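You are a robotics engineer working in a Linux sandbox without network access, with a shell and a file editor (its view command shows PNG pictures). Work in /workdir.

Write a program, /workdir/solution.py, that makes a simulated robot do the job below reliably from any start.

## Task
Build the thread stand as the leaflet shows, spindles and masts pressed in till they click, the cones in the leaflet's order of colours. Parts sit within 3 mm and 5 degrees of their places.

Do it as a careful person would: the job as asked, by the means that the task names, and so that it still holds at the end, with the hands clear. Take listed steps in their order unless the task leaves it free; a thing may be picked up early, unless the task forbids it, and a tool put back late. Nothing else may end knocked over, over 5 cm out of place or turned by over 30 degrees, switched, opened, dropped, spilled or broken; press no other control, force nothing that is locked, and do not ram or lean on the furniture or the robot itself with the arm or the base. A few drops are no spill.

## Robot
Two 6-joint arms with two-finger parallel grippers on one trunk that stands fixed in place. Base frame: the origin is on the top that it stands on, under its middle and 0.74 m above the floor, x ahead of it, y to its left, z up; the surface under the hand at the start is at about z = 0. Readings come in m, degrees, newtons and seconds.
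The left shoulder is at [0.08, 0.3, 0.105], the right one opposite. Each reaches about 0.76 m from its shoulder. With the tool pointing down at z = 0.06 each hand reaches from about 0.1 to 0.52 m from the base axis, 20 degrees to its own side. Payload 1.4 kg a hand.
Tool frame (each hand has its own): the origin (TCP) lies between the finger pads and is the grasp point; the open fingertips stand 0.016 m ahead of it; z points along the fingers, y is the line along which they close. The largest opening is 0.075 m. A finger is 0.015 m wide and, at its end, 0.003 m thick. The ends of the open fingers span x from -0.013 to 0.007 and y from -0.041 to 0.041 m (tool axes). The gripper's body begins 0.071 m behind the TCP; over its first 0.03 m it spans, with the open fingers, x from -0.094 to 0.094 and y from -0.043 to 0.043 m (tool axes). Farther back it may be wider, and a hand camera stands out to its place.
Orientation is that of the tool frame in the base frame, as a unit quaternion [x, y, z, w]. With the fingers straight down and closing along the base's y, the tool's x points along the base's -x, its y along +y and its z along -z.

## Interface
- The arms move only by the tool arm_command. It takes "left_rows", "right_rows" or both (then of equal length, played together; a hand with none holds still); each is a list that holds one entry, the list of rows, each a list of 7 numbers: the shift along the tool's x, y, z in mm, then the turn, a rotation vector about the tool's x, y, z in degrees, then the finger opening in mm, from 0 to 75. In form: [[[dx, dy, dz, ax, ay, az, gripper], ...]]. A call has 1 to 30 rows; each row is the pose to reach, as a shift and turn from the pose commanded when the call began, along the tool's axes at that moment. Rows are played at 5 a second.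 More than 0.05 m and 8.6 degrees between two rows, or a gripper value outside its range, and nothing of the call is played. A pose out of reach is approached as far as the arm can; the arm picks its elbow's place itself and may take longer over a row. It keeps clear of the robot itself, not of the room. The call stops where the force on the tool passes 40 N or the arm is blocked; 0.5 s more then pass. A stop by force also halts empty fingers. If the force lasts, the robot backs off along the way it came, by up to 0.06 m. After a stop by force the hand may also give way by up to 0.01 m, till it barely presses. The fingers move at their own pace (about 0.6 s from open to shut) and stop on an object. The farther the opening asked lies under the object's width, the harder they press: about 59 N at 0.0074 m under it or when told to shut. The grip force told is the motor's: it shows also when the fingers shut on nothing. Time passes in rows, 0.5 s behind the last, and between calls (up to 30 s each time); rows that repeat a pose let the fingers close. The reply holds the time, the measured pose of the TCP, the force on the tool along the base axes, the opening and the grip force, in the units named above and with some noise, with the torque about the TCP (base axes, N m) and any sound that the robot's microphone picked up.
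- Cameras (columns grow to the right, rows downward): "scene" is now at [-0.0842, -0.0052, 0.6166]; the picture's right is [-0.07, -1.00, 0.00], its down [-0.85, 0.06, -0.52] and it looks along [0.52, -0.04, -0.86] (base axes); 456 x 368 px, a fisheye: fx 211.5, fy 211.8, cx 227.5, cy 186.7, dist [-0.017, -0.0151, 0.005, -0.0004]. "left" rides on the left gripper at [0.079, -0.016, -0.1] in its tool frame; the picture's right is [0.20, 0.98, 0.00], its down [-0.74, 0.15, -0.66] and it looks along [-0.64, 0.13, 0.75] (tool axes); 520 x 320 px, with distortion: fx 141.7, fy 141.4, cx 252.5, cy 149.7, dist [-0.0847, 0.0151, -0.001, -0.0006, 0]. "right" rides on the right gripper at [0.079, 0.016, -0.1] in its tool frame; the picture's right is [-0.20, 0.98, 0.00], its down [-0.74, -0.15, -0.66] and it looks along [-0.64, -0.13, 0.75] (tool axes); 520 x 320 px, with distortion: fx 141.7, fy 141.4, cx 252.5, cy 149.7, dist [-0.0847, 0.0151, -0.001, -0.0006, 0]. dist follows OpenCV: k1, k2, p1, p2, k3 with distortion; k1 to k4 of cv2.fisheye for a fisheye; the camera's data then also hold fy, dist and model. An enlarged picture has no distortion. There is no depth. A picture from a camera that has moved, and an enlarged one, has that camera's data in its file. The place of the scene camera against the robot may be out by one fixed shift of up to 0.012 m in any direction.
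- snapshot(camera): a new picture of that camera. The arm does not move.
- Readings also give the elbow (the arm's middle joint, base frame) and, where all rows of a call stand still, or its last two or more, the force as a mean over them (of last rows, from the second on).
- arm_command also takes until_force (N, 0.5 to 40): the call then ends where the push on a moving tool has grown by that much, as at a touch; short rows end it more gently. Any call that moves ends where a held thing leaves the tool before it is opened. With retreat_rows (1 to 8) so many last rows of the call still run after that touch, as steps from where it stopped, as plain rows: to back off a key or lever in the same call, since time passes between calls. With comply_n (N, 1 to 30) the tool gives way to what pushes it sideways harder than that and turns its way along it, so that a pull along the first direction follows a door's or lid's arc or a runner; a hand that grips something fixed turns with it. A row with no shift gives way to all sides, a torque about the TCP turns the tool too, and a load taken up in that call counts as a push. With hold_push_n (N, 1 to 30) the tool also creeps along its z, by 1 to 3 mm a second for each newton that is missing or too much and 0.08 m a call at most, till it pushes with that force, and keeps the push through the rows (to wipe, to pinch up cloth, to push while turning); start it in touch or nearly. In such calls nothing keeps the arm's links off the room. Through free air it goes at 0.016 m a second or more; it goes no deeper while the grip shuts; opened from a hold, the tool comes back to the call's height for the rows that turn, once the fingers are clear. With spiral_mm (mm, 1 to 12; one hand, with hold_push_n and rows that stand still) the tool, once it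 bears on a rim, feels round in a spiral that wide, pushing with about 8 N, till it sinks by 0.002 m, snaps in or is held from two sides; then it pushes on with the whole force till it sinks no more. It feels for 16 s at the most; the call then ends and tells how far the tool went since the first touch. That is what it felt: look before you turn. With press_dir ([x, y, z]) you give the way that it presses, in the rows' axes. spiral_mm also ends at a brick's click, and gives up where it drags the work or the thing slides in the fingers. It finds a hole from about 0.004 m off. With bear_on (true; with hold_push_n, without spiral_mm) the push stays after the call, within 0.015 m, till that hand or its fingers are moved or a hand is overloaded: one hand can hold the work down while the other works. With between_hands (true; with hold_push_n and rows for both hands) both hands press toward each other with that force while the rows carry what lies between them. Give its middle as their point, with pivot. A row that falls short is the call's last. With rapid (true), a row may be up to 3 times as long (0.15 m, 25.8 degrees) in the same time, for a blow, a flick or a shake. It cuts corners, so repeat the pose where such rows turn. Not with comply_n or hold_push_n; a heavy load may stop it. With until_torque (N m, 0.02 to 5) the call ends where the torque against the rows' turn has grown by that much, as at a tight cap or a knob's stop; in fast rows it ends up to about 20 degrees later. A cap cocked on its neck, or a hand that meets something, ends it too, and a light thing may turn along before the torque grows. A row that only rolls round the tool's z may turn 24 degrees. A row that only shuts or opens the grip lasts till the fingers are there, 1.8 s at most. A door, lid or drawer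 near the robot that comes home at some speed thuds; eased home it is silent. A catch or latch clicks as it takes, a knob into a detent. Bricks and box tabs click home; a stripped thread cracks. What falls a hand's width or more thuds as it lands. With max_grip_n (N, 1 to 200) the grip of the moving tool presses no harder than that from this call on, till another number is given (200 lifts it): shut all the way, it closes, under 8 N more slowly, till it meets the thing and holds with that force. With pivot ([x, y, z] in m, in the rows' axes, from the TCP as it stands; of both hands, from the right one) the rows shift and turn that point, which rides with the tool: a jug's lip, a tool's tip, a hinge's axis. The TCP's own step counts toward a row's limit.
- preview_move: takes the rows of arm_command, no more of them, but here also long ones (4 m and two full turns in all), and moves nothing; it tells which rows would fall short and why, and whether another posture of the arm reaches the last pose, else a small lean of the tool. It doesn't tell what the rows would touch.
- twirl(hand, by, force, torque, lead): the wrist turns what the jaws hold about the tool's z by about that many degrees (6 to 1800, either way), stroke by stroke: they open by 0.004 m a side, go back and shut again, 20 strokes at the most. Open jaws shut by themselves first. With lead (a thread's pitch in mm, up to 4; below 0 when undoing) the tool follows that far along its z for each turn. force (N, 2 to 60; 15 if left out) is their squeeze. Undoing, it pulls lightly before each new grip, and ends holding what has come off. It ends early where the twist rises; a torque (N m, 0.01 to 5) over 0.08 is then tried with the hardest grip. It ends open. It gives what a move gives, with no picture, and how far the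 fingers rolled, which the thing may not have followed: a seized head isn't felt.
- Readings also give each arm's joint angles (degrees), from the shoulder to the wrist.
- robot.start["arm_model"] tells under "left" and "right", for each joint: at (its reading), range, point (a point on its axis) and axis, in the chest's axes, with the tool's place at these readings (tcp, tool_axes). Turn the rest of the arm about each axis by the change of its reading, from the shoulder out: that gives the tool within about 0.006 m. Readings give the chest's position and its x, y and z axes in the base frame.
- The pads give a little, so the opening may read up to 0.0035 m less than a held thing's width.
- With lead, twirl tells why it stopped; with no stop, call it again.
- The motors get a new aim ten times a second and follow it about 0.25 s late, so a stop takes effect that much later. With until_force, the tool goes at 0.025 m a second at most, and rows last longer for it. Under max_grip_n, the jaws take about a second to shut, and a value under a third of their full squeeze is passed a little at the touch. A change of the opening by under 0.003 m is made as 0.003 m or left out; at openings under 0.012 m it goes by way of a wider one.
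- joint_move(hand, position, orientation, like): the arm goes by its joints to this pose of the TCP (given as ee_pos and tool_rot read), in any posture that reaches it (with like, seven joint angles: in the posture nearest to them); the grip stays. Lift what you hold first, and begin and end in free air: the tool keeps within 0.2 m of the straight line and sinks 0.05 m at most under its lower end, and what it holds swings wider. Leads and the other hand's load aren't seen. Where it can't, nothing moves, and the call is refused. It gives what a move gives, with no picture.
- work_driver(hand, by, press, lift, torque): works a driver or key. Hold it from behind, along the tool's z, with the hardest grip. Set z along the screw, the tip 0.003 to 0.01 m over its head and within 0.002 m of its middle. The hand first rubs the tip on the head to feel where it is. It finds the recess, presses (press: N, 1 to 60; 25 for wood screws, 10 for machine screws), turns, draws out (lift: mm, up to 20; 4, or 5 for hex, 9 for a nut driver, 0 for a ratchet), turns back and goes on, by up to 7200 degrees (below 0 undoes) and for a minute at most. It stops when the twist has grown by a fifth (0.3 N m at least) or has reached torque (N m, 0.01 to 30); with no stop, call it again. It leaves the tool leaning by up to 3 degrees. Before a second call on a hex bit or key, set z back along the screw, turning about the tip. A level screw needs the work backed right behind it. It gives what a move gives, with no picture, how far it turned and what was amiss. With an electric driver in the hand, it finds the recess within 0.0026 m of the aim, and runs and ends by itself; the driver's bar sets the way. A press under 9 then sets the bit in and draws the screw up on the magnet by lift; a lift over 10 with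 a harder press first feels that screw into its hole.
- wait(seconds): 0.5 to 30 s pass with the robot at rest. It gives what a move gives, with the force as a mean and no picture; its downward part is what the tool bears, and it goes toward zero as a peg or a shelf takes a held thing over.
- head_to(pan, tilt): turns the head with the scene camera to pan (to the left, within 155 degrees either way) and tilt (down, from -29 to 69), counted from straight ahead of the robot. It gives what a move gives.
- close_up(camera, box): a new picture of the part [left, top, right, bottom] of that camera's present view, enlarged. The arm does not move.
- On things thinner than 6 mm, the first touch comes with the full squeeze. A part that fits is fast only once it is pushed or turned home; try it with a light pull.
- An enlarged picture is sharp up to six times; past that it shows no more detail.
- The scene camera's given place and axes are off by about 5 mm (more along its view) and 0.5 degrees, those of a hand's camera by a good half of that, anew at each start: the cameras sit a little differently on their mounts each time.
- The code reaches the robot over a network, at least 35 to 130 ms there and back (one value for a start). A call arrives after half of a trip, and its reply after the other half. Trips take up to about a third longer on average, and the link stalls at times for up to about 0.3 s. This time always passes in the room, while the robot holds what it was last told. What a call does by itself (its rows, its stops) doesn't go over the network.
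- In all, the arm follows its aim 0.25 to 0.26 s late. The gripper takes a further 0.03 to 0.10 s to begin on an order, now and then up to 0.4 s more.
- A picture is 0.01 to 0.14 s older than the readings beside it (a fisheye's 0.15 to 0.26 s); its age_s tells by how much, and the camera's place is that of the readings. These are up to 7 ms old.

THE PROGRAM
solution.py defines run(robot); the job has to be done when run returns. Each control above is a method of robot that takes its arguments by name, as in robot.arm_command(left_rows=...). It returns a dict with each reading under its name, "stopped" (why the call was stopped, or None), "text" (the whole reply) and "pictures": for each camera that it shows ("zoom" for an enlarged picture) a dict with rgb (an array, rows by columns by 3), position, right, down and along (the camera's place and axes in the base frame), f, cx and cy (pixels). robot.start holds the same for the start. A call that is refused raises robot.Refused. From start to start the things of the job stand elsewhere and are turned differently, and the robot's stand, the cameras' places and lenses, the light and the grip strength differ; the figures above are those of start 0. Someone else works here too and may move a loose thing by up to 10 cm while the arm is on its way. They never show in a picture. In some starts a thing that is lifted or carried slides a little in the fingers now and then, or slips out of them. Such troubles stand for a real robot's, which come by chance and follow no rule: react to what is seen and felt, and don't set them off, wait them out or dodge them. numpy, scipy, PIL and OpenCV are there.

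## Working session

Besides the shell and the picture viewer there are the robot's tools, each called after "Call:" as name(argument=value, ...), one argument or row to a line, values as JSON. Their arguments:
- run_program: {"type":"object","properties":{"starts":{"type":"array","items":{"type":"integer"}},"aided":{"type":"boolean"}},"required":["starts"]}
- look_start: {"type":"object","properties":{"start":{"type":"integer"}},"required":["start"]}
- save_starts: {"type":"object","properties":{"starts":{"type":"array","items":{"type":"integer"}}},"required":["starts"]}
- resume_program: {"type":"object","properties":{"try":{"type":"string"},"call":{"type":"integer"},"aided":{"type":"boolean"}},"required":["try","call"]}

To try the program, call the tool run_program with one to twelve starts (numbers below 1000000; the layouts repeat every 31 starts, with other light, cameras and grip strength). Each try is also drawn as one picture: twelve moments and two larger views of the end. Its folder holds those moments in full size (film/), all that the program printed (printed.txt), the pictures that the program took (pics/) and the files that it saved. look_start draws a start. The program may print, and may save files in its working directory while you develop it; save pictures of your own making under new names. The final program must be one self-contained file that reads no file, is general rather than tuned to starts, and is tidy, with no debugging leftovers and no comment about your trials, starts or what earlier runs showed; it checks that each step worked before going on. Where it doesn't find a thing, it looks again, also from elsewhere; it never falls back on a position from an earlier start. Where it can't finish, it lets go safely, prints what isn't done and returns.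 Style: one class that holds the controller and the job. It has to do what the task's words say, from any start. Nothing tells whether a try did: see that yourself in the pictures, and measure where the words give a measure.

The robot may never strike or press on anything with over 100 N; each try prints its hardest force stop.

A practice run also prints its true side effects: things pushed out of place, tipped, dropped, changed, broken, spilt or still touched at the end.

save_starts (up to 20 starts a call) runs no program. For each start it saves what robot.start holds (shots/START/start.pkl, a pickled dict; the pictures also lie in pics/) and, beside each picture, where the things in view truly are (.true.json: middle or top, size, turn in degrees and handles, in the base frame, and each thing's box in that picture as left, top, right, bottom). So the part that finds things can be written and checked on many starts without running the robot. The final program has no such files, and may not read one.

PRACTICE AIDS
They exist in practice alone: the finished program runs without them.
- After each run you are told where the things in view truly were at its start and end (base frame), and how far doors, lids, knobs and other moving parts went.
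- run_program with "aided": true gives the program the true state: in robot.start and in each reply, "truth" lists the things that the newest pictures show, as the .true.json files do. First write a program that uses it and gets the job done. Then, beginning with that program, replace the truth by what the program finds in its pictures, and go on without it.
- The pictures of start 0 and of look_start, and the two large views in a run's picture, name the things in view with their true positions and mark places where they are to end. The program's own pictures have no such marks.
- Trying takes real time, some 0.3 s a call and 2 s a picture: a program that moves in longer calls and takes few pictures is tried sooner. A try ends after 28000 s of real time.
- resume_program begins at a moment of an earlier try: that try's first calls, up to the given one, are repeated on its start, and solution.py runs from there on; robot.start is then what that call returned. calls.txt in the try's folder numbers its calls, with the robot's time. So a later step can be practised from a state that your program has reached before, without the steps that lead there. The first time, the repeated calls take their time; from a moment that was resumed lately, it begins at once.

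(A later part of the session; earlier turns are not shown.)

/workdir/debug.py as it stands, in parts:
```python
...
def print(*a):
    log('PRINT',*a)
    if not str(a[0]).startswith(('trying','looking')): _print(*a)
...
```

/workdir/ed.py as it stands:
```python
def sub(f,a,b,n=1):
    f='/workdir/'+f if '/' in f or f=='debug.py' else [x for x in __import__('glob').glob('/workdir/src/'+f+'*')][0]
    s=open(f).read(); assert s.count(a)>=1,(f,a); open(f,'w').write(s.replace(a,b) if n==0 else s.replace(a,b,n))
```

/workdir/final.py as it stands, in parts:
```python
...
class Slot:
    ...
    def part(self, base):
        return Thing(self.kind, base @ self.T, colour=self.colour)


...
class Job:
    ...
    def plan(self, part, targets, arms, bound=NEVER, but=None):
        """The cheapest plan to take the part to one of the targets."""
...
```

```bash
cd /workdir && cat src/10_kin.py src/20_view.py src/30_base.py
```

```text
from collections import namedtuple
from contextlib import contextmanager
from functools import lru_cache
from itertools import chain, permutations, product

import numpy as np
import cv2
from scipy.spatial.transform import Rotation as Rot
from scipy.optimize import least_squares
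from scipy import ndimage

UP = np.array([0.0, 0.0, 1.0])
SIDE = {'left': 1.0, 'right': -1.0}


def unit(v):
    v = np.asarray(v, float)
    return v / (np.linalg.norm(v, axis=-1, keepdims=True) + 1e-12)


def cross(a, b):
    return np.array([a[1] * b[2] - a[2] * b[1], a[2] * b[0] - a[0] * b[2], a[0] * b[1] - a[1] * b[0]])


def from_rotvec(v):
    return cv2.Rodrigues(np.array(v, float))[0]


def rotvec(R):
    return cv2.Rodrigues(np.ascontiguousarray(R))[0].ravel()


def turn(axis, degrees):
    return from_rotvec(unit(axis) * np.radians(degrees))


def about(k, radians):
    """The rotation about the k-th axis, or a stack of them."""
    R, i, j = np.zeros(np.shape(radians) + (3, 3)), (k + 1) % 3, (k + 2) % 3
    R[..., k, k], R[..., i, i], R[..., j, i] = 1, np.cos(radians), np.sin(radians)
    R[..., j, j], R[..., i, j] = R[..., i, i], -R[..., j, i]
    return R


def angle_between(a, b):
    return np.degrees(np.arccos(np.clip(unit(a) @ unit(b), -1, 1)))


def swing(a, b):
    """The smallest rotation that takes direction a to direction b."""
    return turn(cross(a, b), angle_between(a, b))


def heading(v):
    return np.degrees(np.arctan2(v[..., 1], v[..., 0]))


def wrap(degrees, period=360.0):
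    return (degrees + period / 2) % period - period / 2


def pose(p, R=np.eye(3)):
    T = np.zeros(np.broadcast_shapes(np.shape(p)[:-1], R.shape[:-2]) + (4, 4))
    T[..., :3, :3], T[..., :3, 3], T[..., 3, 3] = R, p, 1
    return T


def inverse(T):
    return pose(-T[:3, :3].T @ T[:3, 3], T[:3, :3].T)


def apply(T, p):
    return np.asarray(p, float) @ T[:3, :3].T + T[:3, 3]


def shifted(T, d):
    return pose(T[..., :3, 3] + d, T[..., :3, :3])


def nudged(T, x):
    """The pose shifted by x[:3] and turned about its own origin by the rotation vector x[3:]."""
    return pose(T[:3, 3] + x[:3], from_rotvec(x[3:]) @ T[:3, :3])


def difference(A, B):
    """What `nudged` needs to take pose B to pose A."""
    return np.r_[A[:3, 3] - B[:3, 3], rotvec(A[:3, :3] @ B[:3, :3].T)]


def blend(A, B, t):
    R = A[:3, :3] @ from_rotvec(t * rotvec(A[:3, :3].T @ B[:3, :3]))
    return pose((1 - t) * A[:3, 3] + t * B[:3, 3], R)


def gap(A, B):
    """Distance (m) and angle (degrees) between two poses."""
    return (np.linalg.norm(A[:3, 3] - B[:3, 3]),
            np.degrees(np.linalg.norm(rotvec(A[:3, :3].T @ B[:3, :3]))))


def tool_axes(yaw, tilt):
    """Fingers lean `tilt` degrees from straight down toward the heading `yaw`; they close level."""
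    return turn(UP, yaw) @ turn([0, 1, 0], -tilt) @ np.diag([-1.0, 1.0, -1.0])


# ---------------------------------------------------------------- arm geometry

UPPER_ARM, FOREARM, FOREARM_BEND = 0.264, float(np.hypot(0.245, 0.06)), float(np.arctan2(0.06, 0.245))
WRIST_LINK, WRIST_TO_TCP = 0.074, np.array([0.044, 0.0, 0.1663])
JOINT_LOW = np.array([-148.0, -88.0, 2.0, -88.0, -88.0, -118.0])
JOINT_HIGH = np.array([148.0, 118.0, 175.0, 88.0, 88.0, 118.0])


def arm_foot(hand):
    return np.array([0.06, 0.3 * SIDE[hand], 0.105])


def joints_for(hand, T):
    """Joint angles (degrees: base, shoulder, elbow, pitch, yaw, roll) for a tool pose, or for a stack of them.
    The elbow is stretched out where the pose is too far."""
    R = T[..., :3, :3]
    x, y, z = np.moveaxis(T[..., :3, 3] - R @ WRIST_TO_TCP - arm_foot(hand), -1, 0)
    base = np.arctan2(y, x)
    L = about(2, -base) @ R
    yaw = np.arcsin(np.clip(L[..., 1, 2], -1, 1))
    pitch = np.arctan2(L[..., 0, 2], L[..., 2, 2]) % (2 * np.pi)
    c, s = np.cos(pitch), np.sin(pitch)
    roll = np.arctan2(s * L[..., 2, 1] - c * L[..., 0, 1], c * L[..., 0, 0] - s * L[..., 2, 0])
    r, z = np.hypot(x, y) - 0.02 - WRIST_LINK * s, z - WRIST_LINK * c
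    bend = np.arccos(np.clip((r * r + z * z - UPPER_ARM ** 2 - FOREARM ** 2) / (2 * UPPER_ARM * FOREARM), -1, 1))
    shoulder = np.arctan2(r, z) - np.arctan2(FOREARM * np.sin(bend), UPPER_ARM + FOREARM * np.cos(bend))
    elbow = bend + FOREARM_BEND
    return np.degrees(np.stack([base, shoulder, elbow, pitch - shoulder - elbow, yaw, roll], -1))


def arm_chain(hand, q):
    """Tool pose, and a point on and the direction of each joint's axis; for one posture or a stack of them."""
    q = np.radians(np.moveaxis(q, -1, 0))
    R = about(2, q[0])
    p = arm_foot(hand) + R @ [0.02, 0, 0]
    points, axes = [arm_foot(hand) + 0 * p], [R[..., 2]]
    for angle, link in ((q[1], [0, 0, UPPER_ARM]), (q[2], [-0.06, 0, 0.245]), (q[3], [0, 0, WRIST_LINK])):
        points.append(p)
        axes.append(R[..., 1])
        R = R @ about(1, angle)
        p = p + R @ link
    axes.append(-R[..., 0])
    R = R @ about(0, -q[4])
    axes.append(R[..., 2])
    R = R @ about(2, q[5])
    return pose(p + R @ WRIST_TO_TCP, R), np.stack(points + [p, p], -2), np.stack(axes, -2)


def tool_pose(hand, q):
    return arm_chain(hand, q)[0]


def joint_margin(q):
    """Degrees that the nearest joint has left; below 0 when out of reach."""
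    return np.minimum(np.minimum(q - JOINT_LOW, JOINT_HIGH - q).min(-1), (q[..., 2] - 35) / 2)


# ---------------------------------------------------------------- pictures

class View:
    """A picture with its camera. The pose T has the picture's right, down and along as its axes."""

    def __init__(self, data, T=None, white=None):
        self.data, self.white = data, white
        self.cover, self.maps, self.doubts = [], {}, np.zeros((3, 3))
        self.rgb = np.ascontiguousarray(data['rgb'][..., :3])
        self.h, self.w = self.rgb.shape[:2]
        self.T = camera_pose(data) if T is None else T
        self.f = np.array([data['f'], data.get('fy', data['f'])], float)
        self.c = np.array([data['cx'], data['cy']], float)
        self.dist = None if data.get('dist') is None else np.asarray(data['dist'], float)
        self.fisheye = data.get('model') == 'fisheye'

    @property
    def eye(self):
        return self.T[:3, 3]

    def moved(self, T):
        return View(self.data, T, self.white)

    def project(self, P):
        q = (np.asarray(P, float) - self.eye) @ self.T[:3, :3]
        z = np.maximum(q[..., 2:], 1e-4)
        n = q[..., :2] / z
        if self.dist is not None:
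            r2 = (n * n).sum(-1, keepdims=True)
            k = self.dist
            if self.fisheye:
                r = np.sqrt(r2) + 1e-12
                t = np.arctan(r)
                n = n / r * t * (1 + k[0] * t ** 2 + k[1] * t ** 4 + k[2] * t ** 6 + k[3] * t ** 8)
            else:
                x, y = n[..., :1], n[..., 1:]
                skew = np.concatenate([2 * k[2] * x * y + k[3] * (r2 + 2 * x * x),
                                       k[2] * (r2 + 2 * y * y) + 2 * k[3] * x * y], -1)
                n = n * (1 + k[0] * r2 + k[1] * r2 ** 2 + k[4] * r2 ** 3) + skew
        return n * self.f + self.c

    def rays(self, uv):
        uv = np.asarray(uv, float)
        n = (uv - self.c) / self.f
        if self.dist is not None:
            flat, K = n.reshape(-1, 1, 2), np.eye(3)
            if self.fisheye:
                n = cv2.fisheye.undistortPoints(flat, K, self.dist)
            else:
                n = cv2.undistortPointsIter(flat, K, self.dist, None, None, (cv2.TERM_CRITERIA_COUNT, 30, 0))
            n = n.reshape(uv.shape)
        d = np.concatenate([n, np.ones_like(n[..., :1])], -1) @ self.T[:3, :3].T
        return d / np.linalg.norm(d, axis=-1, keepdims=True)

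    def on_plane(self, uv, point, normal=UP):
        d = self.rays(uv)
        return self.eye + d * (((np.asarray(point) - self.eye) @ normal) / (d @ normal))[..., None]

    def at_height(self, uv, z):
        return self.on_plane(uv, [0, 0, z])

    def shows(self, P, margin=2):
        uv = self.project(P)
        ahead = (np.asarray(P, float) - self.eye) @ self.T[:3, 2] > 0.01
        return ahead & (uv >= margin).all(-1) & (uv[..., 0] < self.w - 1 - margin) & (uv[..., 1] < self.h - 1 - margin)

    def pixel_size(self, P):
        """Metres that one pixel spans at this point."""
        return float((np.asarray(P) - self.eye) @ self.T[:3, 2] / self.f[0])

    def sample(self, P, image=None):
        """Colours at a grid of points in the room."""
        return sample(self.rgb if image is None else image, self.project(P))


def camera_pose(data):
    u, _, vt = np.linalg.svd(np.array([data['right'], data['down'], data['along']], float).T)
    return pose(data['position'], u @ vt)


def sample(image, uv):
    uv = np.asarray(uv, np.float32)
    flat = uv.reshape(-1, uv.shape[-2] if uv.ndim > 1 else 1, 2)
    out = cv2.remap(image.astype(np.float32), flat, None, cv2.INTER_LINEAR, borderMode=cv2.BORDER_REPLICATE)
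    return out.reshape(uv.shape[:-1] + image.shape[2:])


# ---------------------------------------------------------------- the stand's base
# Its frame: origin at the middle hole on the top face, x away from the numbers, y toward number 1.

MAT_Z, BASE_Z = 0.006, 0.030
BASE_FRONT, BASE_BACK, BASE_HALF, PITCH = -0.063, 0.047, 0.170, 0.058
SPINDLE_HOLES = np.array([[0.0, PITCH * k, 0.0] for k in (2, 1, 0, -1, -2)])
MAST_HOLES = np.array([[0.0, 0.155, 0.0], [0.0, -0.155, 0.0]])
NUMBERS = np.array([[-0.0417, 0.1158, 0], [-0.0412, 0.0580, 0], [-0.0410, -0.0006, 0],
                    [-0.0407, -0.0585, 0], [-0.0405, -0.1160, 0]])
BASE_MARKS = np.vstack([SPINDLE_HOLES, MAST_HOLES, NUMBERS])
IS_NUMBER = np.arange(12) >= 7
BASE_CORNERS = np.array([[x, y, 0.0] for x in (BASE_FRONT, BASE_BACK) for y in (-BASE_HALF, BASE_HALF)])


def grid(xs, ys, z=0.0):
    return np.stack(np.broadcast_arrays(np.asarray(xs)[:, None], np.asarray(ys)[None, :], z), -1).astype(float)


BASE_TOP = grid(np.linspace(BASE_FRONT, BASE_BACK, 6), np.linspace(-BASE_HALF, BASE_HALF, 18)).reshape(-1, 3)


def disc(radius):
    n = 2 * max(1, int(round(radius))) + 1
    return cv2.getStructuringElement(cv2.MORPH_ELLIPSE, (n, n))


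def pale_ratio(rgb):
    return (rgb[..., 2] + 2.0) / (rgb[..., 0] + 2.0)


def dark_marks(view, frame, reach, step):
    """Holes and numbers on a pale face in the plane of `frame`: rows of x, y, is it a number."""
    xs = np.arange(BASE_FRONT - reach, BASE_BACK + reach, step)
    ys = np.arange(-BASE_HALF - reach, BASE_HALF + reach, step)
    P = apply(frame, grid(xs, ys))
    rgb, shown = view.sample(P), view.shows(P)
    grey = cv2.GaussianBlur(rgb[..., :2].mean(-1), (0, 0), 0.0004 / step)
    size = int(0.015 / step) | 1
    ground = cv2.morphologyEx(grey, cv2.MORPH_CLOSE, np.ones((size, size), np.uint8))
    dark = 1 - grey / (ground + 1)
    count, labels, stats, _ = cv2.connectedComponentsWithStats((dark > 0.2).astype(np.uint8))
    marks, pad = [], int(0.004 / step)
    for k in range(1, count):
        c, r, w, h, area = stats[k]
        if not 0.004 < min(w, h) * step or max(w, h) * step > 0.032 or min(r, c) < pad:
            continue
        box = np.s_[r - pad:r + h + pad, c - pad:c + w + pad]
        body = (labels[box] == k).astype(np.uint8)
        core = cv2.dilate(body, disc(0.0015 / step)) > 0
        rim = (cv2.dilate(body, disc(0.003 / step)) > 0) & ~core
        if not shown[box][rim].all():
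            continue
        low, level = np.percentile(grey[box][rim], [3, 50])
        if level < 60 or low < 0.8 * level or not 0.66 < np.median(pale_ratio(rgb[box][rim])) < 1.15:
            continue
        number = max(w, h) * step > 0.0145
        depth = 1 - grey[box] / level
        if depth[core].max() < 0.25:
            continue
        weight = np.clip(depth - 0.07, 0, 1.0 if number else 0.25) * core
        i, j = ndimage.center_of_mass(weight)
        marks.append([xs[r - pad] + i * step, ys[c - pad] + j * step, number])
    return np.array(marks, float).reshape(-1, 3)


def match_marks(marks, reach):
    """Pairs (mark, model mark) under the likeliest shift, turn and scale of the pattern."""
    seen, model = marks[:, 0] + 1j * marks[:, 1], BASE_MARKS[:, 0] + 1j * BASE_MARKS[:, 1]
    alike = (marks[:, 2:] > 0) == IS_NUMBER
    i, j = np.nonzero(alike & (abs(seen[:, None] - model) < reach))
    if len(i) == 0:
        return []
    a, b = np.triu_indices(len(i), 1)
    apart = abs(model[j[a]] - model[j[b]]) > 0.05
    a, b = a[apart], b[apart]
    scale = (seen[i[a]] - seen[i[b]]) / (model[j[a]] - model[j[b]])
    a, scale = np.r_[a, np.arange(len(i))], np.r_[scale, np.ones(len(i))]
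    near = abs(scale - 1) < min(0.04 + 3 * reach, 0.3)
    a, scale = a[near], scale[near]
    guess = seen[i[a], None] + scale[:, None] * (model - model[j[a], None])
    miss = np.where(alike, abs(seen[:, None] - guess[:, None, :]), 1.0)
    slack = min(0.002 + reach / 8, 0.007)
    score = np.clip(1 - (miss.min(1) / slack) ** 2 / 2, 0, 1).sum(1) - 0.8 * abs(guess - model).mean(1) / reach
    miss = miss[np.argmax(score)]
    return [(miss[:, m].argmin(), m) for m in range(len(model)) if miss[:, m].min() < 1.4 * slack]


def base_edges(view, frame, reach):
    """Points on the outline of the pale top: model points, their outward normals, where they are seen."""
    eye = apply(inverse(frame), view.eye)
    along, across = np.arange(-0.162, 0.163, 0.012), np.arange(-0.055, 0.04, 0.01)
    sides = [(grid([BASE_FRONT], along)[0], [-1, 0, 0], 0)]
    if eye[0] < BASE_BACK:
        sides.append((grid([BASE_BACK], along)[0], [1, 0, 0], 2))
    sides += [(grid(across, [s * BASE_HALF])[:, 0], [0, s, 0], 2) for s in (1, -1) if s * eye[1] < BASE_HALF]
    found = []
    for points, normal, channel in sides:
        normal = np.array(normal, float)
        strip = np.linspace(-0.004, 0.004, 9)[:, None, None] * np.cross(UP, normal)
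        for p in points:
            uv = view.project(apply(frame, np.array([p, p + 0.001 * normal, p + 0.001 * np.cross(UP, normal)])))
            tangent = unit(uv[2] - uv[0])
            pixel = 0.001 / max(abs((uv[1] - uv[0]) @ [-tangent[1], tangent[0]]), 1e-3)
            if pixel > 0.004:
                continue
            half = int(min(reach / pixel, 12) * 2) + 7
            offsets = np.arange(-half, half + 1) * pixel / 2
            P = apply(frame, p + strip + offsets[:, None] * normal)
            if not view.shows(P).all():
                continue
            rgb = view.sample(P).mean(0)
            level = rgb[:, channel]
            k = 6 + int(np.argmax(level[4:-8] - level[8:-4]))
            inside, outside = level[k - 6:k - 3].mean(), level[k + 4:k + 7].mean()
            if outside > 0.85 * inside or inside < 50 or not 0.66 < pale_ratio(rgb[k - 5]) < 1.15:
                continue
            share = np.clip((level[k - 4:k + 5] - outside) / (inside - outside), 0, 1).sum()
            found.append((p, normal, p + normal * (offsets[k - 4] + (share - 0.5) * pixel / 2)))
    return found


class Sighting:
    """Features of the base seen in one picture; `view` holds the camera pose that fits them."""

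    def __init__(self, view, frame, pairs, marks, edges):
        self.view, self.marks, self.inliers = view, len(pairs), 0
        self.model = np.array([BASE_MARKS[m] for _, m in pairs] * 2 + [e[0] for e in edges]).reshape(-1, 3)
        seen = [[*marks[i, :2], 0] for i, _ in pairs] * 2 + [e[2] for e in edges]
        self.uv = view.project(apply(frame, np.array(seen).reshape(-1, 3)))
        normals = [[1.0, 0.0]] * len(pairs) + [[0.0, 1.0]] * len(pairs)
        for p, normal, _ in edges:
            a, b = view.project(apply(frame, np.array([p, p + 0.001 * np.cross(UP, normal)])))
            normals.append(unit([a[1] - b[1], b[0] - a[0]]) * 0.6)
        self.normals = np.array(normals).reshape(-1, 2)

    def misses(self, camera, frame):
        """Pixels between the features and where this camera pose puts them."""
        self.view.T, kept = camera, self.view.T
        miss = ((self.view.project(apply(frame, self.model)) - self.uv) * self.normals).sum(1)
        self.view.T = kept
        return miss

    def information(self, frame):
        """How well these features fix the camera's pose (inverse covariance of a nudge)."""
        miss = self.misses(self.view.T, frame)
        J = np.array([self.misses(nudged(self.view.T, 1e-4 * e), frame) - miss for e in np.eye(6)]).T / 1e-4
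        J = J[abs(miss) < 0.8] / 0.25
        return J.T @ J


def home_in(view, frame, reach):
    """Registers the picture on the base's marks, then also on its edges. None if too little of them is seen."""
    start, sighting = view.T, None
    spread = np.array([reach / 2] * 3 + [reach * 2.5] * 3)
    for _ in range(2 if reach < 0.012 else 3):
        marks = dark_marks(view, frame, reach + 0.006, 0.001 if reach > 0.012 else 0.0005)
        pairs = match_marks(marks, reach)
        edges = base_edges(view, frame, reach) if reach < 0.012 else []
        if len(pairs) < 4 and len(pairs) + len(edges) < 8:
            return None
        sighting = Sighting(view, frame, pairs, marks, edges)
        now = difference(view.T, start)
        for scale in (3.0, 0.4):
            now = least_squares(lambda x: np.r_[sighting.misses(nudged(start, x), frame), 0.3 * x / spread],
                                now, x_scale=0.01, loss='cauchy', f_scale=scale, max_nfev=25).x
        sighting.view = view = view.moved(nudged(start, now))
        reach = 0.003 if reach < 0.012 else 0.008
    miss = abs(sighting.misses(view.T, frame))
    sighting.inliers = int((miss < 0.8).sum())
    return sighting if sighting.inliers >= max(8, 0.5 * len(miss)) else None


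def sight_base(view, frame, reach):
    """The best sighting of the base, expected at `frame` within `reach` metres, or None.
    The marks repeat from hole to hole, so a find from afar has to beat those one hole to each side."""
    sighting = home_in(view, frame, reach)
    if sighting is None or reach < 0.02:
        return sighting
    beside = [home_in(view.moved(shifted(sighting.view.T, s * PITCH * frame[:3, 1])), frame, 0.015) for s in (1, -1)]
    return max(filter(None, [sighting] + beside), key=lambda s: s.inliers)
```

```bash
cd /workdir && cat src/40_shapes.py src/50_fit.py
```

```text
# ---------------------------------------------------------------- solids

def corner_distance(a, b):
    """The signed distance from a solid, given those from two of its faces that meet squarely."""
    return np.sqrt(np.maximum(a, 0) ** 2 + np.maximum(b, 0) ** 2) + np.minimum(np.maximum(a, b), 0)


class Round:
    """A cone's frustum round the z axis."""

    def __init__(self, z0, r0, z1, r1):
        self.z0, self.r0, self.z1, self.r1 = z0, r0, z1, r1
        self.corners = np.vstack([self.ring(z0, r0, 40), self.ring(z1, r1, 40)])

    @staticmethod
    def ring(z, r, n):
        a = np.arange(n) * 2 * np.pi / n
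        return np.c_[r * np.cos(a), r * np.sin(a), np.full(n, z)]

    def distance(self, p):
        x, y, z = p[..., 0], p[..., 1], p[..., 2]
        side = np.sqrt(x * x + y * y) - np.interp(z, (self.z0, self.z1), (self.r0, self.r1))
        return corner_distance(side, np.maximum(self.z0 - z, z - self.z1))

    def surface(self, step):
        t = np.linspace(0, 1, int((self.z1 - self.z0) / step) + 2)
        return np.vstack([self.ring(z, r, int(6.3 * r / step) + 3)
                          for z, r in zip(self.z0 + t * (self.z1 - self.z0), self.r0 + t * (self.r1 - self.r0))])


class Block:
    """A box, given by its spans along x, y and z. With `end` its section changes along z to those spans."""

    def __init__(self, x, y, z, end=None):
        self.low, self.high = np.array([x, y, z], float).T
        self.corners = np.array([[a, b, c] for c, (xs, ys) in zip(z, ((x, y), end or (x, y))) for a in xs for b in ys])

    def distance(self, p):
        x, y, z = (np.maximum(self.low[k] - p[..., k], p[..., k] - self.high[k]) for k in range(3))
        return corner_distance(corner_distance(x, y), z)

    def surface(self, step):
        points = self.corners.reshape(2, 2, 2, 3)
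        for axis in range(3):
            a, b = np.take(points, [0], axis), np.take(points, [1], axis)
            count = int(np.linalg.norm(b - a, axis=-1).max() / step) + 2
            points = np.concatenate([a + t * (b - a) for t in np.linspace(0, 1, count)], axis)
        outer = np.ones(points.shape[:3], bool)
        outer[1:-1, 1:-1, 1:-1] = False
        return points[outer]


def lathe(*profile):
    """Frusta through a profile of (height, radius) in mm."""
    return [Round(*np.array([*a, *b]) / 1000) for a, b in zip(profile, profile[1:]) if b[0] > a[0]]


class Thing:
    """Convex solids at a pose. A part's frame has its origin in the middle of its foot, and z up."""

    def __init__(self, kind, T, solids=None, colour=None):
        self.kind, self.T = kind, T
        self.match, self.seen, self.drift = 0.0, 0.0, np.zeros(3)
        self.view, self.votes = None, 0.0      # of a lying rod: where it was found, and how sure its point is
        self.solids = SHAPES[kind] if solids is None else solids
        self.colour = colour or COLOUR_OF.get(kind)
        self.corners = np.vstack([s.corners for s in self.solids])
        self.middle = (self.corners.min(0) + self.corners.max(0)) / 2
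        self.centre = apply(T, self.middle)
        self.radius = np.linalg.norm(self.corners - self.middle, axis=1).max()
        self.height = self.corners[:, 2].max()
        self.outline = apply(T, self.corners)
        self.box = np.array([self.outline.min(0), self.outline.max(0)])

    def at(self, T):
        moved = Thing(self.kind, T, self.solids, self.colour)
        moved.view, moved.votes = self.view, self.votes
        return moved

    @property
    def lean(self):
        return angle_between(self.T[:3, 2], UP)

    def distance(self, P):
        p = (P - self.T[:3, 3]) @ self.T[:3, :3]
        return np.min([s.distance(p) for s in self.solids], axis=0)

    def surface(self, step):
        return np.vstack([s.surface(step) for s in self.solids])

    def points(self, step=0.02):
        """Points all over it, in the room."""
        return apply(self.T, self.surface(step))

    def turned(self, axis, degrees):
        """The thing turned about its middle, round an axis of its own."""
        return self.at(self.T @ pose(self.middle, turn(axis, degrees)) @ pose(-self.middle))


SHAPES = {
    'spindle': lathe((0, 2.1), (1.5, 3), (96, 3), (101, 1.2)),
    'mast': lathe((0, 2), (3, 4), (16, 4), (16, 5.5), (150, 5.5), (150, 2.7), (164, 2.7), (168, 1)),
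    'holder': lathe((0, 20.6), (4, 20.6), (4, 14), (50, 8.3)),
    'cone': lathe((0, 16.5), (8, 16), (8, 22), (86, 15.7), (86, 6.5), (95, 5.7)),
    'bar': [Block((-0.011, 0.011), (-0.168, 0.168), (0, 0.012))],
    'base': [Block((-0.066, BASE_BACK), (-BASE_HALF, BASE_HALF), (MAT_Z - BASE_Z, 0))],
    'rack': [Block((-0.149, 0.149), (-0.03, 0.03), (0, 0.03))],
}
COLOUR_OF = {'spindle': 'steel', 'mast': 'steel', 'holder': 'black', 'bar': 'navy', 'rack': 'wood'}


def hand_solids(hand, width):
    """The gripper in its tool frame: two fingers of three pieces each, then the body and the camera."""
    solids = []
    for s in (1, -1):
        def section(back, thickness):
            return (-back, 0.005), tuple(sorted([s * width / 2, s * (width / 2 + thickness)]))
        solids += [Block(*section(0.049, 0.010), (-0.02, 0.016), section(0.010, 0.003)),
                   Block(*section(0.090, 0.028), (-0.05, -0.02), section(0.049, 0.010)),
                   Block(*section(0.090, 0.028), (-0.071, -0.05))]
    lens = -0.017 * SIDE[hand]
    return solids + [Block((-0.094, 0.008), (-0.048, 0.048), (-0.092, -0.071)),
                     Block((-0.076, -0.012), (-0.032, 0.032), (-0.19, -0.092)),
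                     Block((-0.015, 0.075), (-0.007 + min(lens, 0), 0.007 + max(lens, 0)), (-0.125, -0.102)),
                     Block((0.069, 0.103), (lens - 0.015, lens + 0.015), (-0.122, -0.088))]


def link(a, b, radius):
    """A rod from point a to point b."""
    length = np.linalg.norm(b - a)
    return Thing('robot', pose(a, swing(UP, b - a)), [Round(-radius / 2, radius, length + radius / 2, radius)])


def arm_links(hand, q):
    points = arm_chain(hand, q)[1]
    foot = Thing('robot', pose(points[0] * [1, 1, 0]), [Block((-0.045, 0.045), (-0.11, 0.11), (0, 0.018)),
                                                        Round(0, 0.065, 0.13, 0.065)])
    elbow = points[2] + 0.03 * unit(points[2] - points[1])
    return [foot, link(points[1], elbow, 0.068), link(points[2], points[3], 0.06), link(points[3], points[4], 0.045)]


HEAD_POST = [Thing('robot', np.eye(4), [Round(0, 0.058, 0.05, 0.05)]), link(np.zeros(3), np.array([-0.09, 0, 0.4]), 0.028)]


# ---------------------------------------------------------------- fitting solids to pictures

THREADS = ('red', 'yellow', 'blue', 'white', 'green')


def above(x, limit, width):
    return np.clip(0.5 + (x - limit) / (2 * width), 0, 1)


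def likeness(view, colour):
    """For each pixel, how well it agrees with a colour (0 to 1)."""
    if colour not in view.maps:
        n = np.log((cv2.GaussianBlur(view.rgb.astype(np.float32), (0, 0), 1.0) + 3) / (np.float32(view.white) + 3))
        a, b, light = n[..., 0] - n[..., 1], n[..., 2] - n[..., 1], n.max(-1)
        tests = {'red': [(a + b, 0.25, 0.1), (a, 0.3, 0.08)],
                 'yellow': [(-a - b, 0.22, 0.08), (a, 0.04, 0.05), (-b, 0.38, 0.08)],
                 'green': [(-a, -0.02, 0.05), (-b, 0.2, 0.08)],
                 'blue': [(a + b, 0.27, 0.06), (b, 0.3, 0.08)],
                 'navy': [(-a - b, -0.33, 0.05), (b - a, 0.22, 0.08)],
                 'white': [(a - b, -0.2, 0.05), (b - a, -0.15, 0.05), (-abs(a + b), -0.15, 0.05), (light, -1.0, 0.1)],
                 'black': [(a - b, -0.22, 0.06), (b - a, -0.17, 0.06), (-abs(a + b), -0.2, 0.06), (-light, 0.85, 0.2)],
                 'wood': [(a, 0.195, 0.025), (-b, 0.2, 0.04), (b, -0.55, 0.05)]}
        view.maps[colour] = np.min([above(*test) for test in tests[colour]], axis=0).astype(np.float32)
    return view.maps[colour]


def before_lens(corners, near=0.02):
    """Points that span what lies before the camera of a convex solid, given in the camera's frame."""
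    ahead, behind = corners[corners[:, 2] > near, None], corners[corners[:, 2] <= near]
    cuts = ahead + (behind - ahead) * (ahead[..., 2:] - near) / (ahead - behind)[..., 2:]
    return np.vstack([ahead[:, 0], cuts.reshape(-1, 3)])


def silhouette(view, things, grow=0.0):
    mask = np.zeros((view.h, view.w), np.uint8)
    for thing in things:
        for solid in thing.solids:
            p = before_lens(apply(inverse(view.T) @ thing.T, solid.corners))
            if len(p):
                uv = p[:, :2] / p[:, 2:] * view.f + view.c
                cv2.fillConvexPoly(mask, cv2.convexHull(np.round(uv * 4).astype(np.int32)), 1, shift=2)
    return cv2.dilate(mask, disc(grow)) if grow else mask


def hidden(view, thing, others):
    """The pixels where the robot or other things may stand before this one."""
    toward = (view.eye - thing.centre) * [1, 1, 0]
    before = [o for o in others if o.kind in SHAPES and o.kind not in ('base', 'rack')
              and (o.centre - thing.centre) @ toward > 0.005 * np.linalg.norm(toward)]
    return silhouette(view, view.cover + before, 0.0012 / max(view.pixel_size(thing.centre), 1e-4))


def painted(thing):
    """The solids that have the thing's colour: a cone's card tube has not."""
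    return thing.solids[1:2] if thing.kind == 'cone' else thing.solids


def contour(view, thing, count):
    """Points on the thing's outline in the picture: places in the room, pixels, outward normals."""
    starts, ends, normals = [], [], []
    for solid in painted(thing):
        P = apply(thing.T, solid.corners)
        uv = view.project(P)
        ring = cv2.convexHull(uv.astype(np.float32), returnPoints=False).ravel()
        side = uv[np.roll(ring, -1)] - uv[ring]
        starts.append(P[ring])
        ends.append(P[np.roll(ring, -1)])
        normals.append(np.c_[side[:, 1], -side[:, 0]])
    starts, ends, normals = np.vstack(starts), np.vstack(ends), np.vstack(normals)
    lengths = np.linalg.norm(normals, axis=1) + 1e-9
    share = np.r_[0, np.cumsum(lengths)]
    at = np.interp((np.arange(count) + 0.5) / count * share[-1], share, np.arange(len(share)))
    k = np.minimum(at.astype(int), len(lengths) - 1)
    P, normals = starts[k] + (at - k)[:, None] * (ends[k] - starts[k]), normals[k] / lengths[k, None]
    uv = view.project(P)
    outer = sample(silhouette(view, [thing]), (uv + 2.2 * normals)[None])[0] < 0.3
    return P[outer], uv[outer], normals[outer]


def evidence(view, thing, uv, normals, step, half, mask):
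    """For each outline point and each step along its normal, how much it looks like the thing's edge."""
    offsets = np.arange(-half - 5, half + 6) * step
    along = np.array([-2, -1, 0, 1, 2])[:, None, None, None] * np.c_[-normals[:, 1], normals[:, 0]][:, None]
    width = max(1.0, 0.0007 / view.pixel_size(thing.centre))
    at = uv[:, None] + offsets[:, None] * normals[:, None] + along * width
    image = cv2.GaussianBlur(view.rgb.astype(np.float32), (0, 0), max(0.6, 0.6 * step))
    rgb = sample(image, at).mean(0)
    change = np.linalg.norm(np.gradient(rgb, axis=1), axis=-1) / min(step, 1.0)
    level = ndimage.uniform_filter1d(rgb.mean(-1), 7, axis=1) + 25
    table = change / (ndimage.maximum_filter1d(change, 7, axis=1) + 0.035 * level)
    if thing.colour != 'steel':
        own = ndimage.uniform_filter1d(sample(likeness(view, thing.colour), at).mean(0), 5, axis=1)
        inside, outside = np.roll(own, 3, axis=1), np.roll(own, -3, axis=1)
        table = 0.55 * table * inside * (1 - 0.6 * outside) + 0.55 * (inside - outside)
    blind = (sample(mask, at[2]) > 0.2) | (at[2] < 1).any(-1) | (at[2] > [view.w - 2, view.h - 2]).any(-1)
    blind = ndimage.maximum_filter1d(blind, 3, axis=1)
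    return table[:, 5:-5], ~blind[:, 5:-5]


def motions(shift, turns, axes=np.eye(3), about=None, centre=None):
    """Rows of small motions: shifts (m) along and turns (degrees) round the axes, for `fit`."""
    rows = np.zeros((6, 6))
    rows[:3, :3], rows[3:, 3:] = (axes * shift).T, (axes * np.radians(turns)).T
    if about is not None:
        rows[3:, :3] = np.cross(rows[3:, 3:], centre - about)
    return rows[abs(rows).sum(1) > 0]


def fit(thing, views, spread, others=(), levels=3):
    """The thing where its outline lies best in the views. `spread` holds the motions of its middle that are
    likely, one deviation each. The result's `match` tells how well it fits, `seen` how much of it shows, and
    `drift` how far off it appears in the view that has `doubts`."""
    random = np.random.default_rng(0)
    masks = [hidden(view, thing, others) for view in views]
    middle = thing.T @ pose(thing.middle)
    spreads = [np.vstack([spread, np.c_[view.doubts, np.zeros((3, 3))]]) for view in views]
    x, half = np.zeros(len(spread) + 3), 36

    def moved(motion):
        return thing.at(nudged(middle, motion) @ pose(-thing.middle))

    for width in (1.0, 0.3, 0.1)[:levels]:
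        tables, slopes, shown, weights = [], [], [], []
        for view, mask, likely in zip(views, masks, spreads):
            now = moved(x @ likely)
            P, uv, normals = contour(view, now, 150)
            moves = likely[:, None, :3] + np.cross(likely[:, None, 3:], P - now.centre)
            slope = ((view.project(P + 0.05 * moves) - uv) * normals).sum(-1) / 0.05
            step = max(0.5, 3 * width * np.linalg.norm(slope, axis=0).max(initial=0) / half)
            table, visible = evidence(view, now, uv, normals, step, half, mask)
            for other in others:
                if other.kind in ('base', 'rack') and thing.colour == 'steel':
                    visible[other.distance(P) < 0] = False
            if visible[:, half].sum() < 6:
                continue
            sector = (np.arctan2(normals[:, 1], normals[:, 0]) / np.pi * 5 + 5).astype(int)
            weight = np.bincount(sector)[sector] ** -0.4
            tables.append(np.where(visible, table, 0.25 if thing.colour == 'steel' else 0.3))
            slopes.append(slope / step)
            shown.append(visible)
            weights.append(weight / weight.sum())
        if not tables:
            return moved(x[:-3] @ spread)
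        table, slope, weight = np.vstack(tables), np.hstack(slopes), np.concatenate(weights)
        table[:, [0, -1]] = 0
        rows = np.arange(len(table)) * table.shape[1]
        pool = np.zeros((1, len(x)))
        for size in 1.3 * width * 0.62 ** np.arange(10):
            steps = random.normal(size=(900, len(x))) * size * (random.random((900, len(x))) < 0.6) * slope.any(1)
            pool = np.vstack([pool, pool[random.integers(len(pool), size=900)] + steps])
            at = np.clip(pool @ slope + half, 0, 2 * half - 1e-3)
            cell, flat = at.astype(int), table.ravel()
            values = flat[rows + cell] * (cell + 1 - at) + flat[rows + cell + 1] * (at - cell)
            order = np.argsort(((x + pool) ** 2).sum(1) / 2 - 60 * values @ weight)
            pool = pool[order[:24]]
        visible = np.vstack(shown)[np.arange(len(table)), np.round(at[order[0]]).astype(int)] * weight
        x = x + pool[0]
    now = moved(x[:-3] @ spread)
    now.drift = x[-3:] @ sum(view.doubts for view in views)
    now.match, now.seen = values[order[0]] @ visible / (visible.sum() + 0.05), visible.sum() / len(views)
    return now
```

```bash
cd /workdir && python3 - <<'E'
from ed import sub
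sub('10','''from collections import namedtuple
from contextlib import contextmanager
from functools import lru_cache
from itertools import chain, permutations, product

import numpy as np
import cv2
from scipy.spatial.transform import Rotation as Rot
from scipy.optimize import least_squares
from scipy import ndimage

UP = np.array([0.0, 0.0, 1.0])
SIDE = {'left': 1.0, 'right': -1.0}


def unit''','''"""Builds the thread stand: spindles, cone holders, cones in the leaflet's colours, masts and the guide bar.

The holes and numbers of the stand's base are the yardstick for all three cameras, so each look at them tells where
a hand truly is. Parts are found by fitting their shapes to enlarged pictures. Each is taken, measured in the
fingers, aimed by sight, put in and looked at again; what slips or is moved is searched for and taken anew.
`Job` holds the controller and the job; all before it is geometry, vision and planning. Units: metres and degrees.
"""
from collections import namedtuple
from contextlib import contextmanager
from functools import lru_cache
from itertools import chain, permutations, product

import cv2
import numpy as np
from scipy import ndimage
from scipy.optimize import least_squares
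from scipy.spatial.transform import Rotation as Rot


# ---------------------------------------------------------------- poses

UP = np.array([0.0, 0.0, 1.0])
SIDE = {'left': 1.0, 'right': -1.0}


def unit''')
sub('35','''        self.surprise = miss @ trust @ miss
        if self.surprise > 80:
''','''        if miss @ trust @ miss > 80:
''')
sub('40','''    def distance(self, P):
        p = (P - self.T''','''    @property
    def askew(self):
        """Whether it neither stands nor lies, and so may fall."""
        return 12 < self.lean < 45

    def distance(self, P):
        p = (P - self.T''')
sub('70','''key=lambda t: (t.lean < 45) == (t.kind == 'cone')):''','''key=lambda t: (not t.askew, (t.lean < 45) == (t.kind == 'cone'))):''')
sub('70','''            if plan and plan.cost < 5:
''','''            if plan and plan.cost < (15 if part.askew else 5):
''')
sub('70','''        except Hitch as hitch:
            print(f'giving up: {hitch}')
''','''        except Exception as trouble:
            print(f'giving up: {trouble}')
''')
E
cat src/*.py > final.py; awk 'length>120{print FILENAME": "FNR": "length}' src/*.py | wc -l;  awk 'length>120{print FILENAME":"FNR": "$0}' src/*.py; python3 -m pyflakes final.py 2>&1 | head
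```

```text
31
src/35_arm.py:121:         """Takes in that the hand, at this point, truly lies shifted. Gives the part of the shift that is not believed."""
src/40_shapes.py:149: HEAD_POST = [Thing('robot', np.eye(4), [Round(0, 0.058, 0.05, 0.05)]), link(np.zeros(3), np.array([-0.09, 0, 0.4]), 0.028)]
src/55_find.py:23: RACK_SOCKETS = [(kind, np.array([0.042 * k, 0, 0.014])) for k, kind in zip(range(-3, 4), ['spindle'] * 5 + ['mast'] * 2)]
src/55_find.py:73:     peaks = np.argwhere((strength == ndimage.maximum_filter(strength, int(np.clip(3 * pixels, 3, 60)))) & (strength > 0.15))
src/55_find.py:152:         pool = sorted((fit(t, views, motions(shift, angle), others, levels) for t in pool), key=lambda t: -t.match)[:keep]
src/55_find.py:206:     Q = P + np.linspace(-0.7, 0.7, 7)[:, None, None] * rod.corners[:, 0].max() * unit(np.cross(rod.T[:3, 2], P - view.eye))
src/55_find.py:226:     scores = (np.correlate(np.minimum(along, 0.4 * along), inside > -0.0004) - 0.55 * np.correlate(across, inside > 0.0025)
src/55_find.py:248:     radius, body, mask = rod.corners[:, 0].max(), max(s.z1 for s in rod.solids if s.r1 > 0.0028), hidden(view, rod, others)
src/55_find.py:274:     along = np.r_[np.linspace(-1, 1, 24) * (rod.height / 2 - 0.002), np.outer([-1, 1], rod.height / 2 + np.r_[0.003, 0.007]).ravel()]
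src/55_find.py:278:         steps = 0.035 * sight * random.normal(size=(1200, 2, 1)) + 0.004 * random.normal(size=(1200, 2, 3)) * random.random((1200, 1, 1))
src/55_find.py:284:             steel.append(steeliness(view.sample(P, image), [view.sample(P + s, image) for s in (side, -side)], view.shows(P)))
src/60_plan.py:84:                 T = pose(part.middle + [0, along, 0], turn([0, 1, 0], roll) @ tool_axes(90, lean)) @ pose([0, 0, -depth])
src/60_plan.py:135:     faults = np.broadcast_arrays((0.025 - aside) / 0.02, (65 - across) / 40, 1.2 - past / 0.01, 8 * (abs(down) / ahead - 0.9))
src/60_plan.py:159:         costs += 3 * ((np.linalg.norm(T[:, :3, 3] - S[:3, 3], axis=1) < 0.025) & ((T * S)[:, :3, :3].sum((1, 2)) > 2.93))
src/60_plan.py:161:         costs += sight_costs(arm, shifted(T, 0.7 * carry), foot, eye, [t for t in obstacles if press and t.kind == 'cone'])
src/70_job.py:211:         return [t for t in self.obstacles(but) if t.kind not in ('ground', 'base', 'rack')] + [Thing('rim', self.base, BASE_RIM)]
src/70_job.py:233:             solids, links = hand_solids(other.hand, other.width), arm_links(other.hand, other.q + np.degrees(other.x[:6]))
src/70_job.py:254:             base = next(filter(lambda T: T is not None, (self.sight(T, (0.03,)) for T in base_guesses(self.overview()))), None)
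src/70_job.py:267:         if sighting is None or not arm.learn(arm.joints_of(view.data), sighting.view.T, sighting.information(self.base)):
src/70_job.py:293:             rolled = fit(found.turned([0, 1, 0], np.copysign(90, found.T[2, 0])), views, resting_spread(found, 0.003), others)
src/70_job.py:343:         self.search_places([Thing(kind, self.rack.T @ pose(at)) for kind, at in RACK_SOCKETS if self.rack], bool(before))
src/70_job.py:444:             if any(t.kind != 'bar' and np.linalg.norm((t.T - part.T)[:2, 3]) < 0.012 for t in parts[k + 1:] + self.loose):
src/70_job.py:448:                 now = fit(part, [self.zoom(None, part.points(), 0.05)], motions([0.002, 0.002, 0.015], [5, 5, 1]), self.things())
src/70_job.py:554:             way = best_way(arm, part, grip.eased() if eased else grip, (slot.entry + 0.018 if slot.entry else 0.04) * UP,
src/70_job.py:596:             poses, entry = [self.rack.T @ pose(at) for kind, at in RACK_SOCKETS if self.rack and kind == part.kind], 0.018
src/70_job.py:634:         in_way = [t for t in parts if Thing('base', self.base).distance(t.points()).min() < 0.003 and t.centre[2] > BASE_Z]
src/70_job.py:702:         """Lifts the gripped part. A rod that leans in its hole is first set upright, or it would take the rack along."""
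src/70_job.py:718:         free = fit(self.rack.at(shifted(self.rack.T, 0.012 * UP)), [view], motions([0.004, 0.004, 0.01], [4, 5, 2]), others)
src/70_job.py:719:         return free.match > max(still.match + 0.08, 0.4) and apply(free.T @ inverse(self.rack.T), socket)[2] > socket[2] + 0.012
src/70_job.py:767:             if attempt and np.linalg.norm(misses[:, :2], axis=1).max() < 1.4 * tolerance and abs(misses[:, 2]).max() < 0.003:
src/70_job.py:883:                     self.put(arm, [(spot, REGRIP * lying) for lying in (False, True) for spot in self.spots(arm.held, lying)]
python3.13: No module named pyflakes
```

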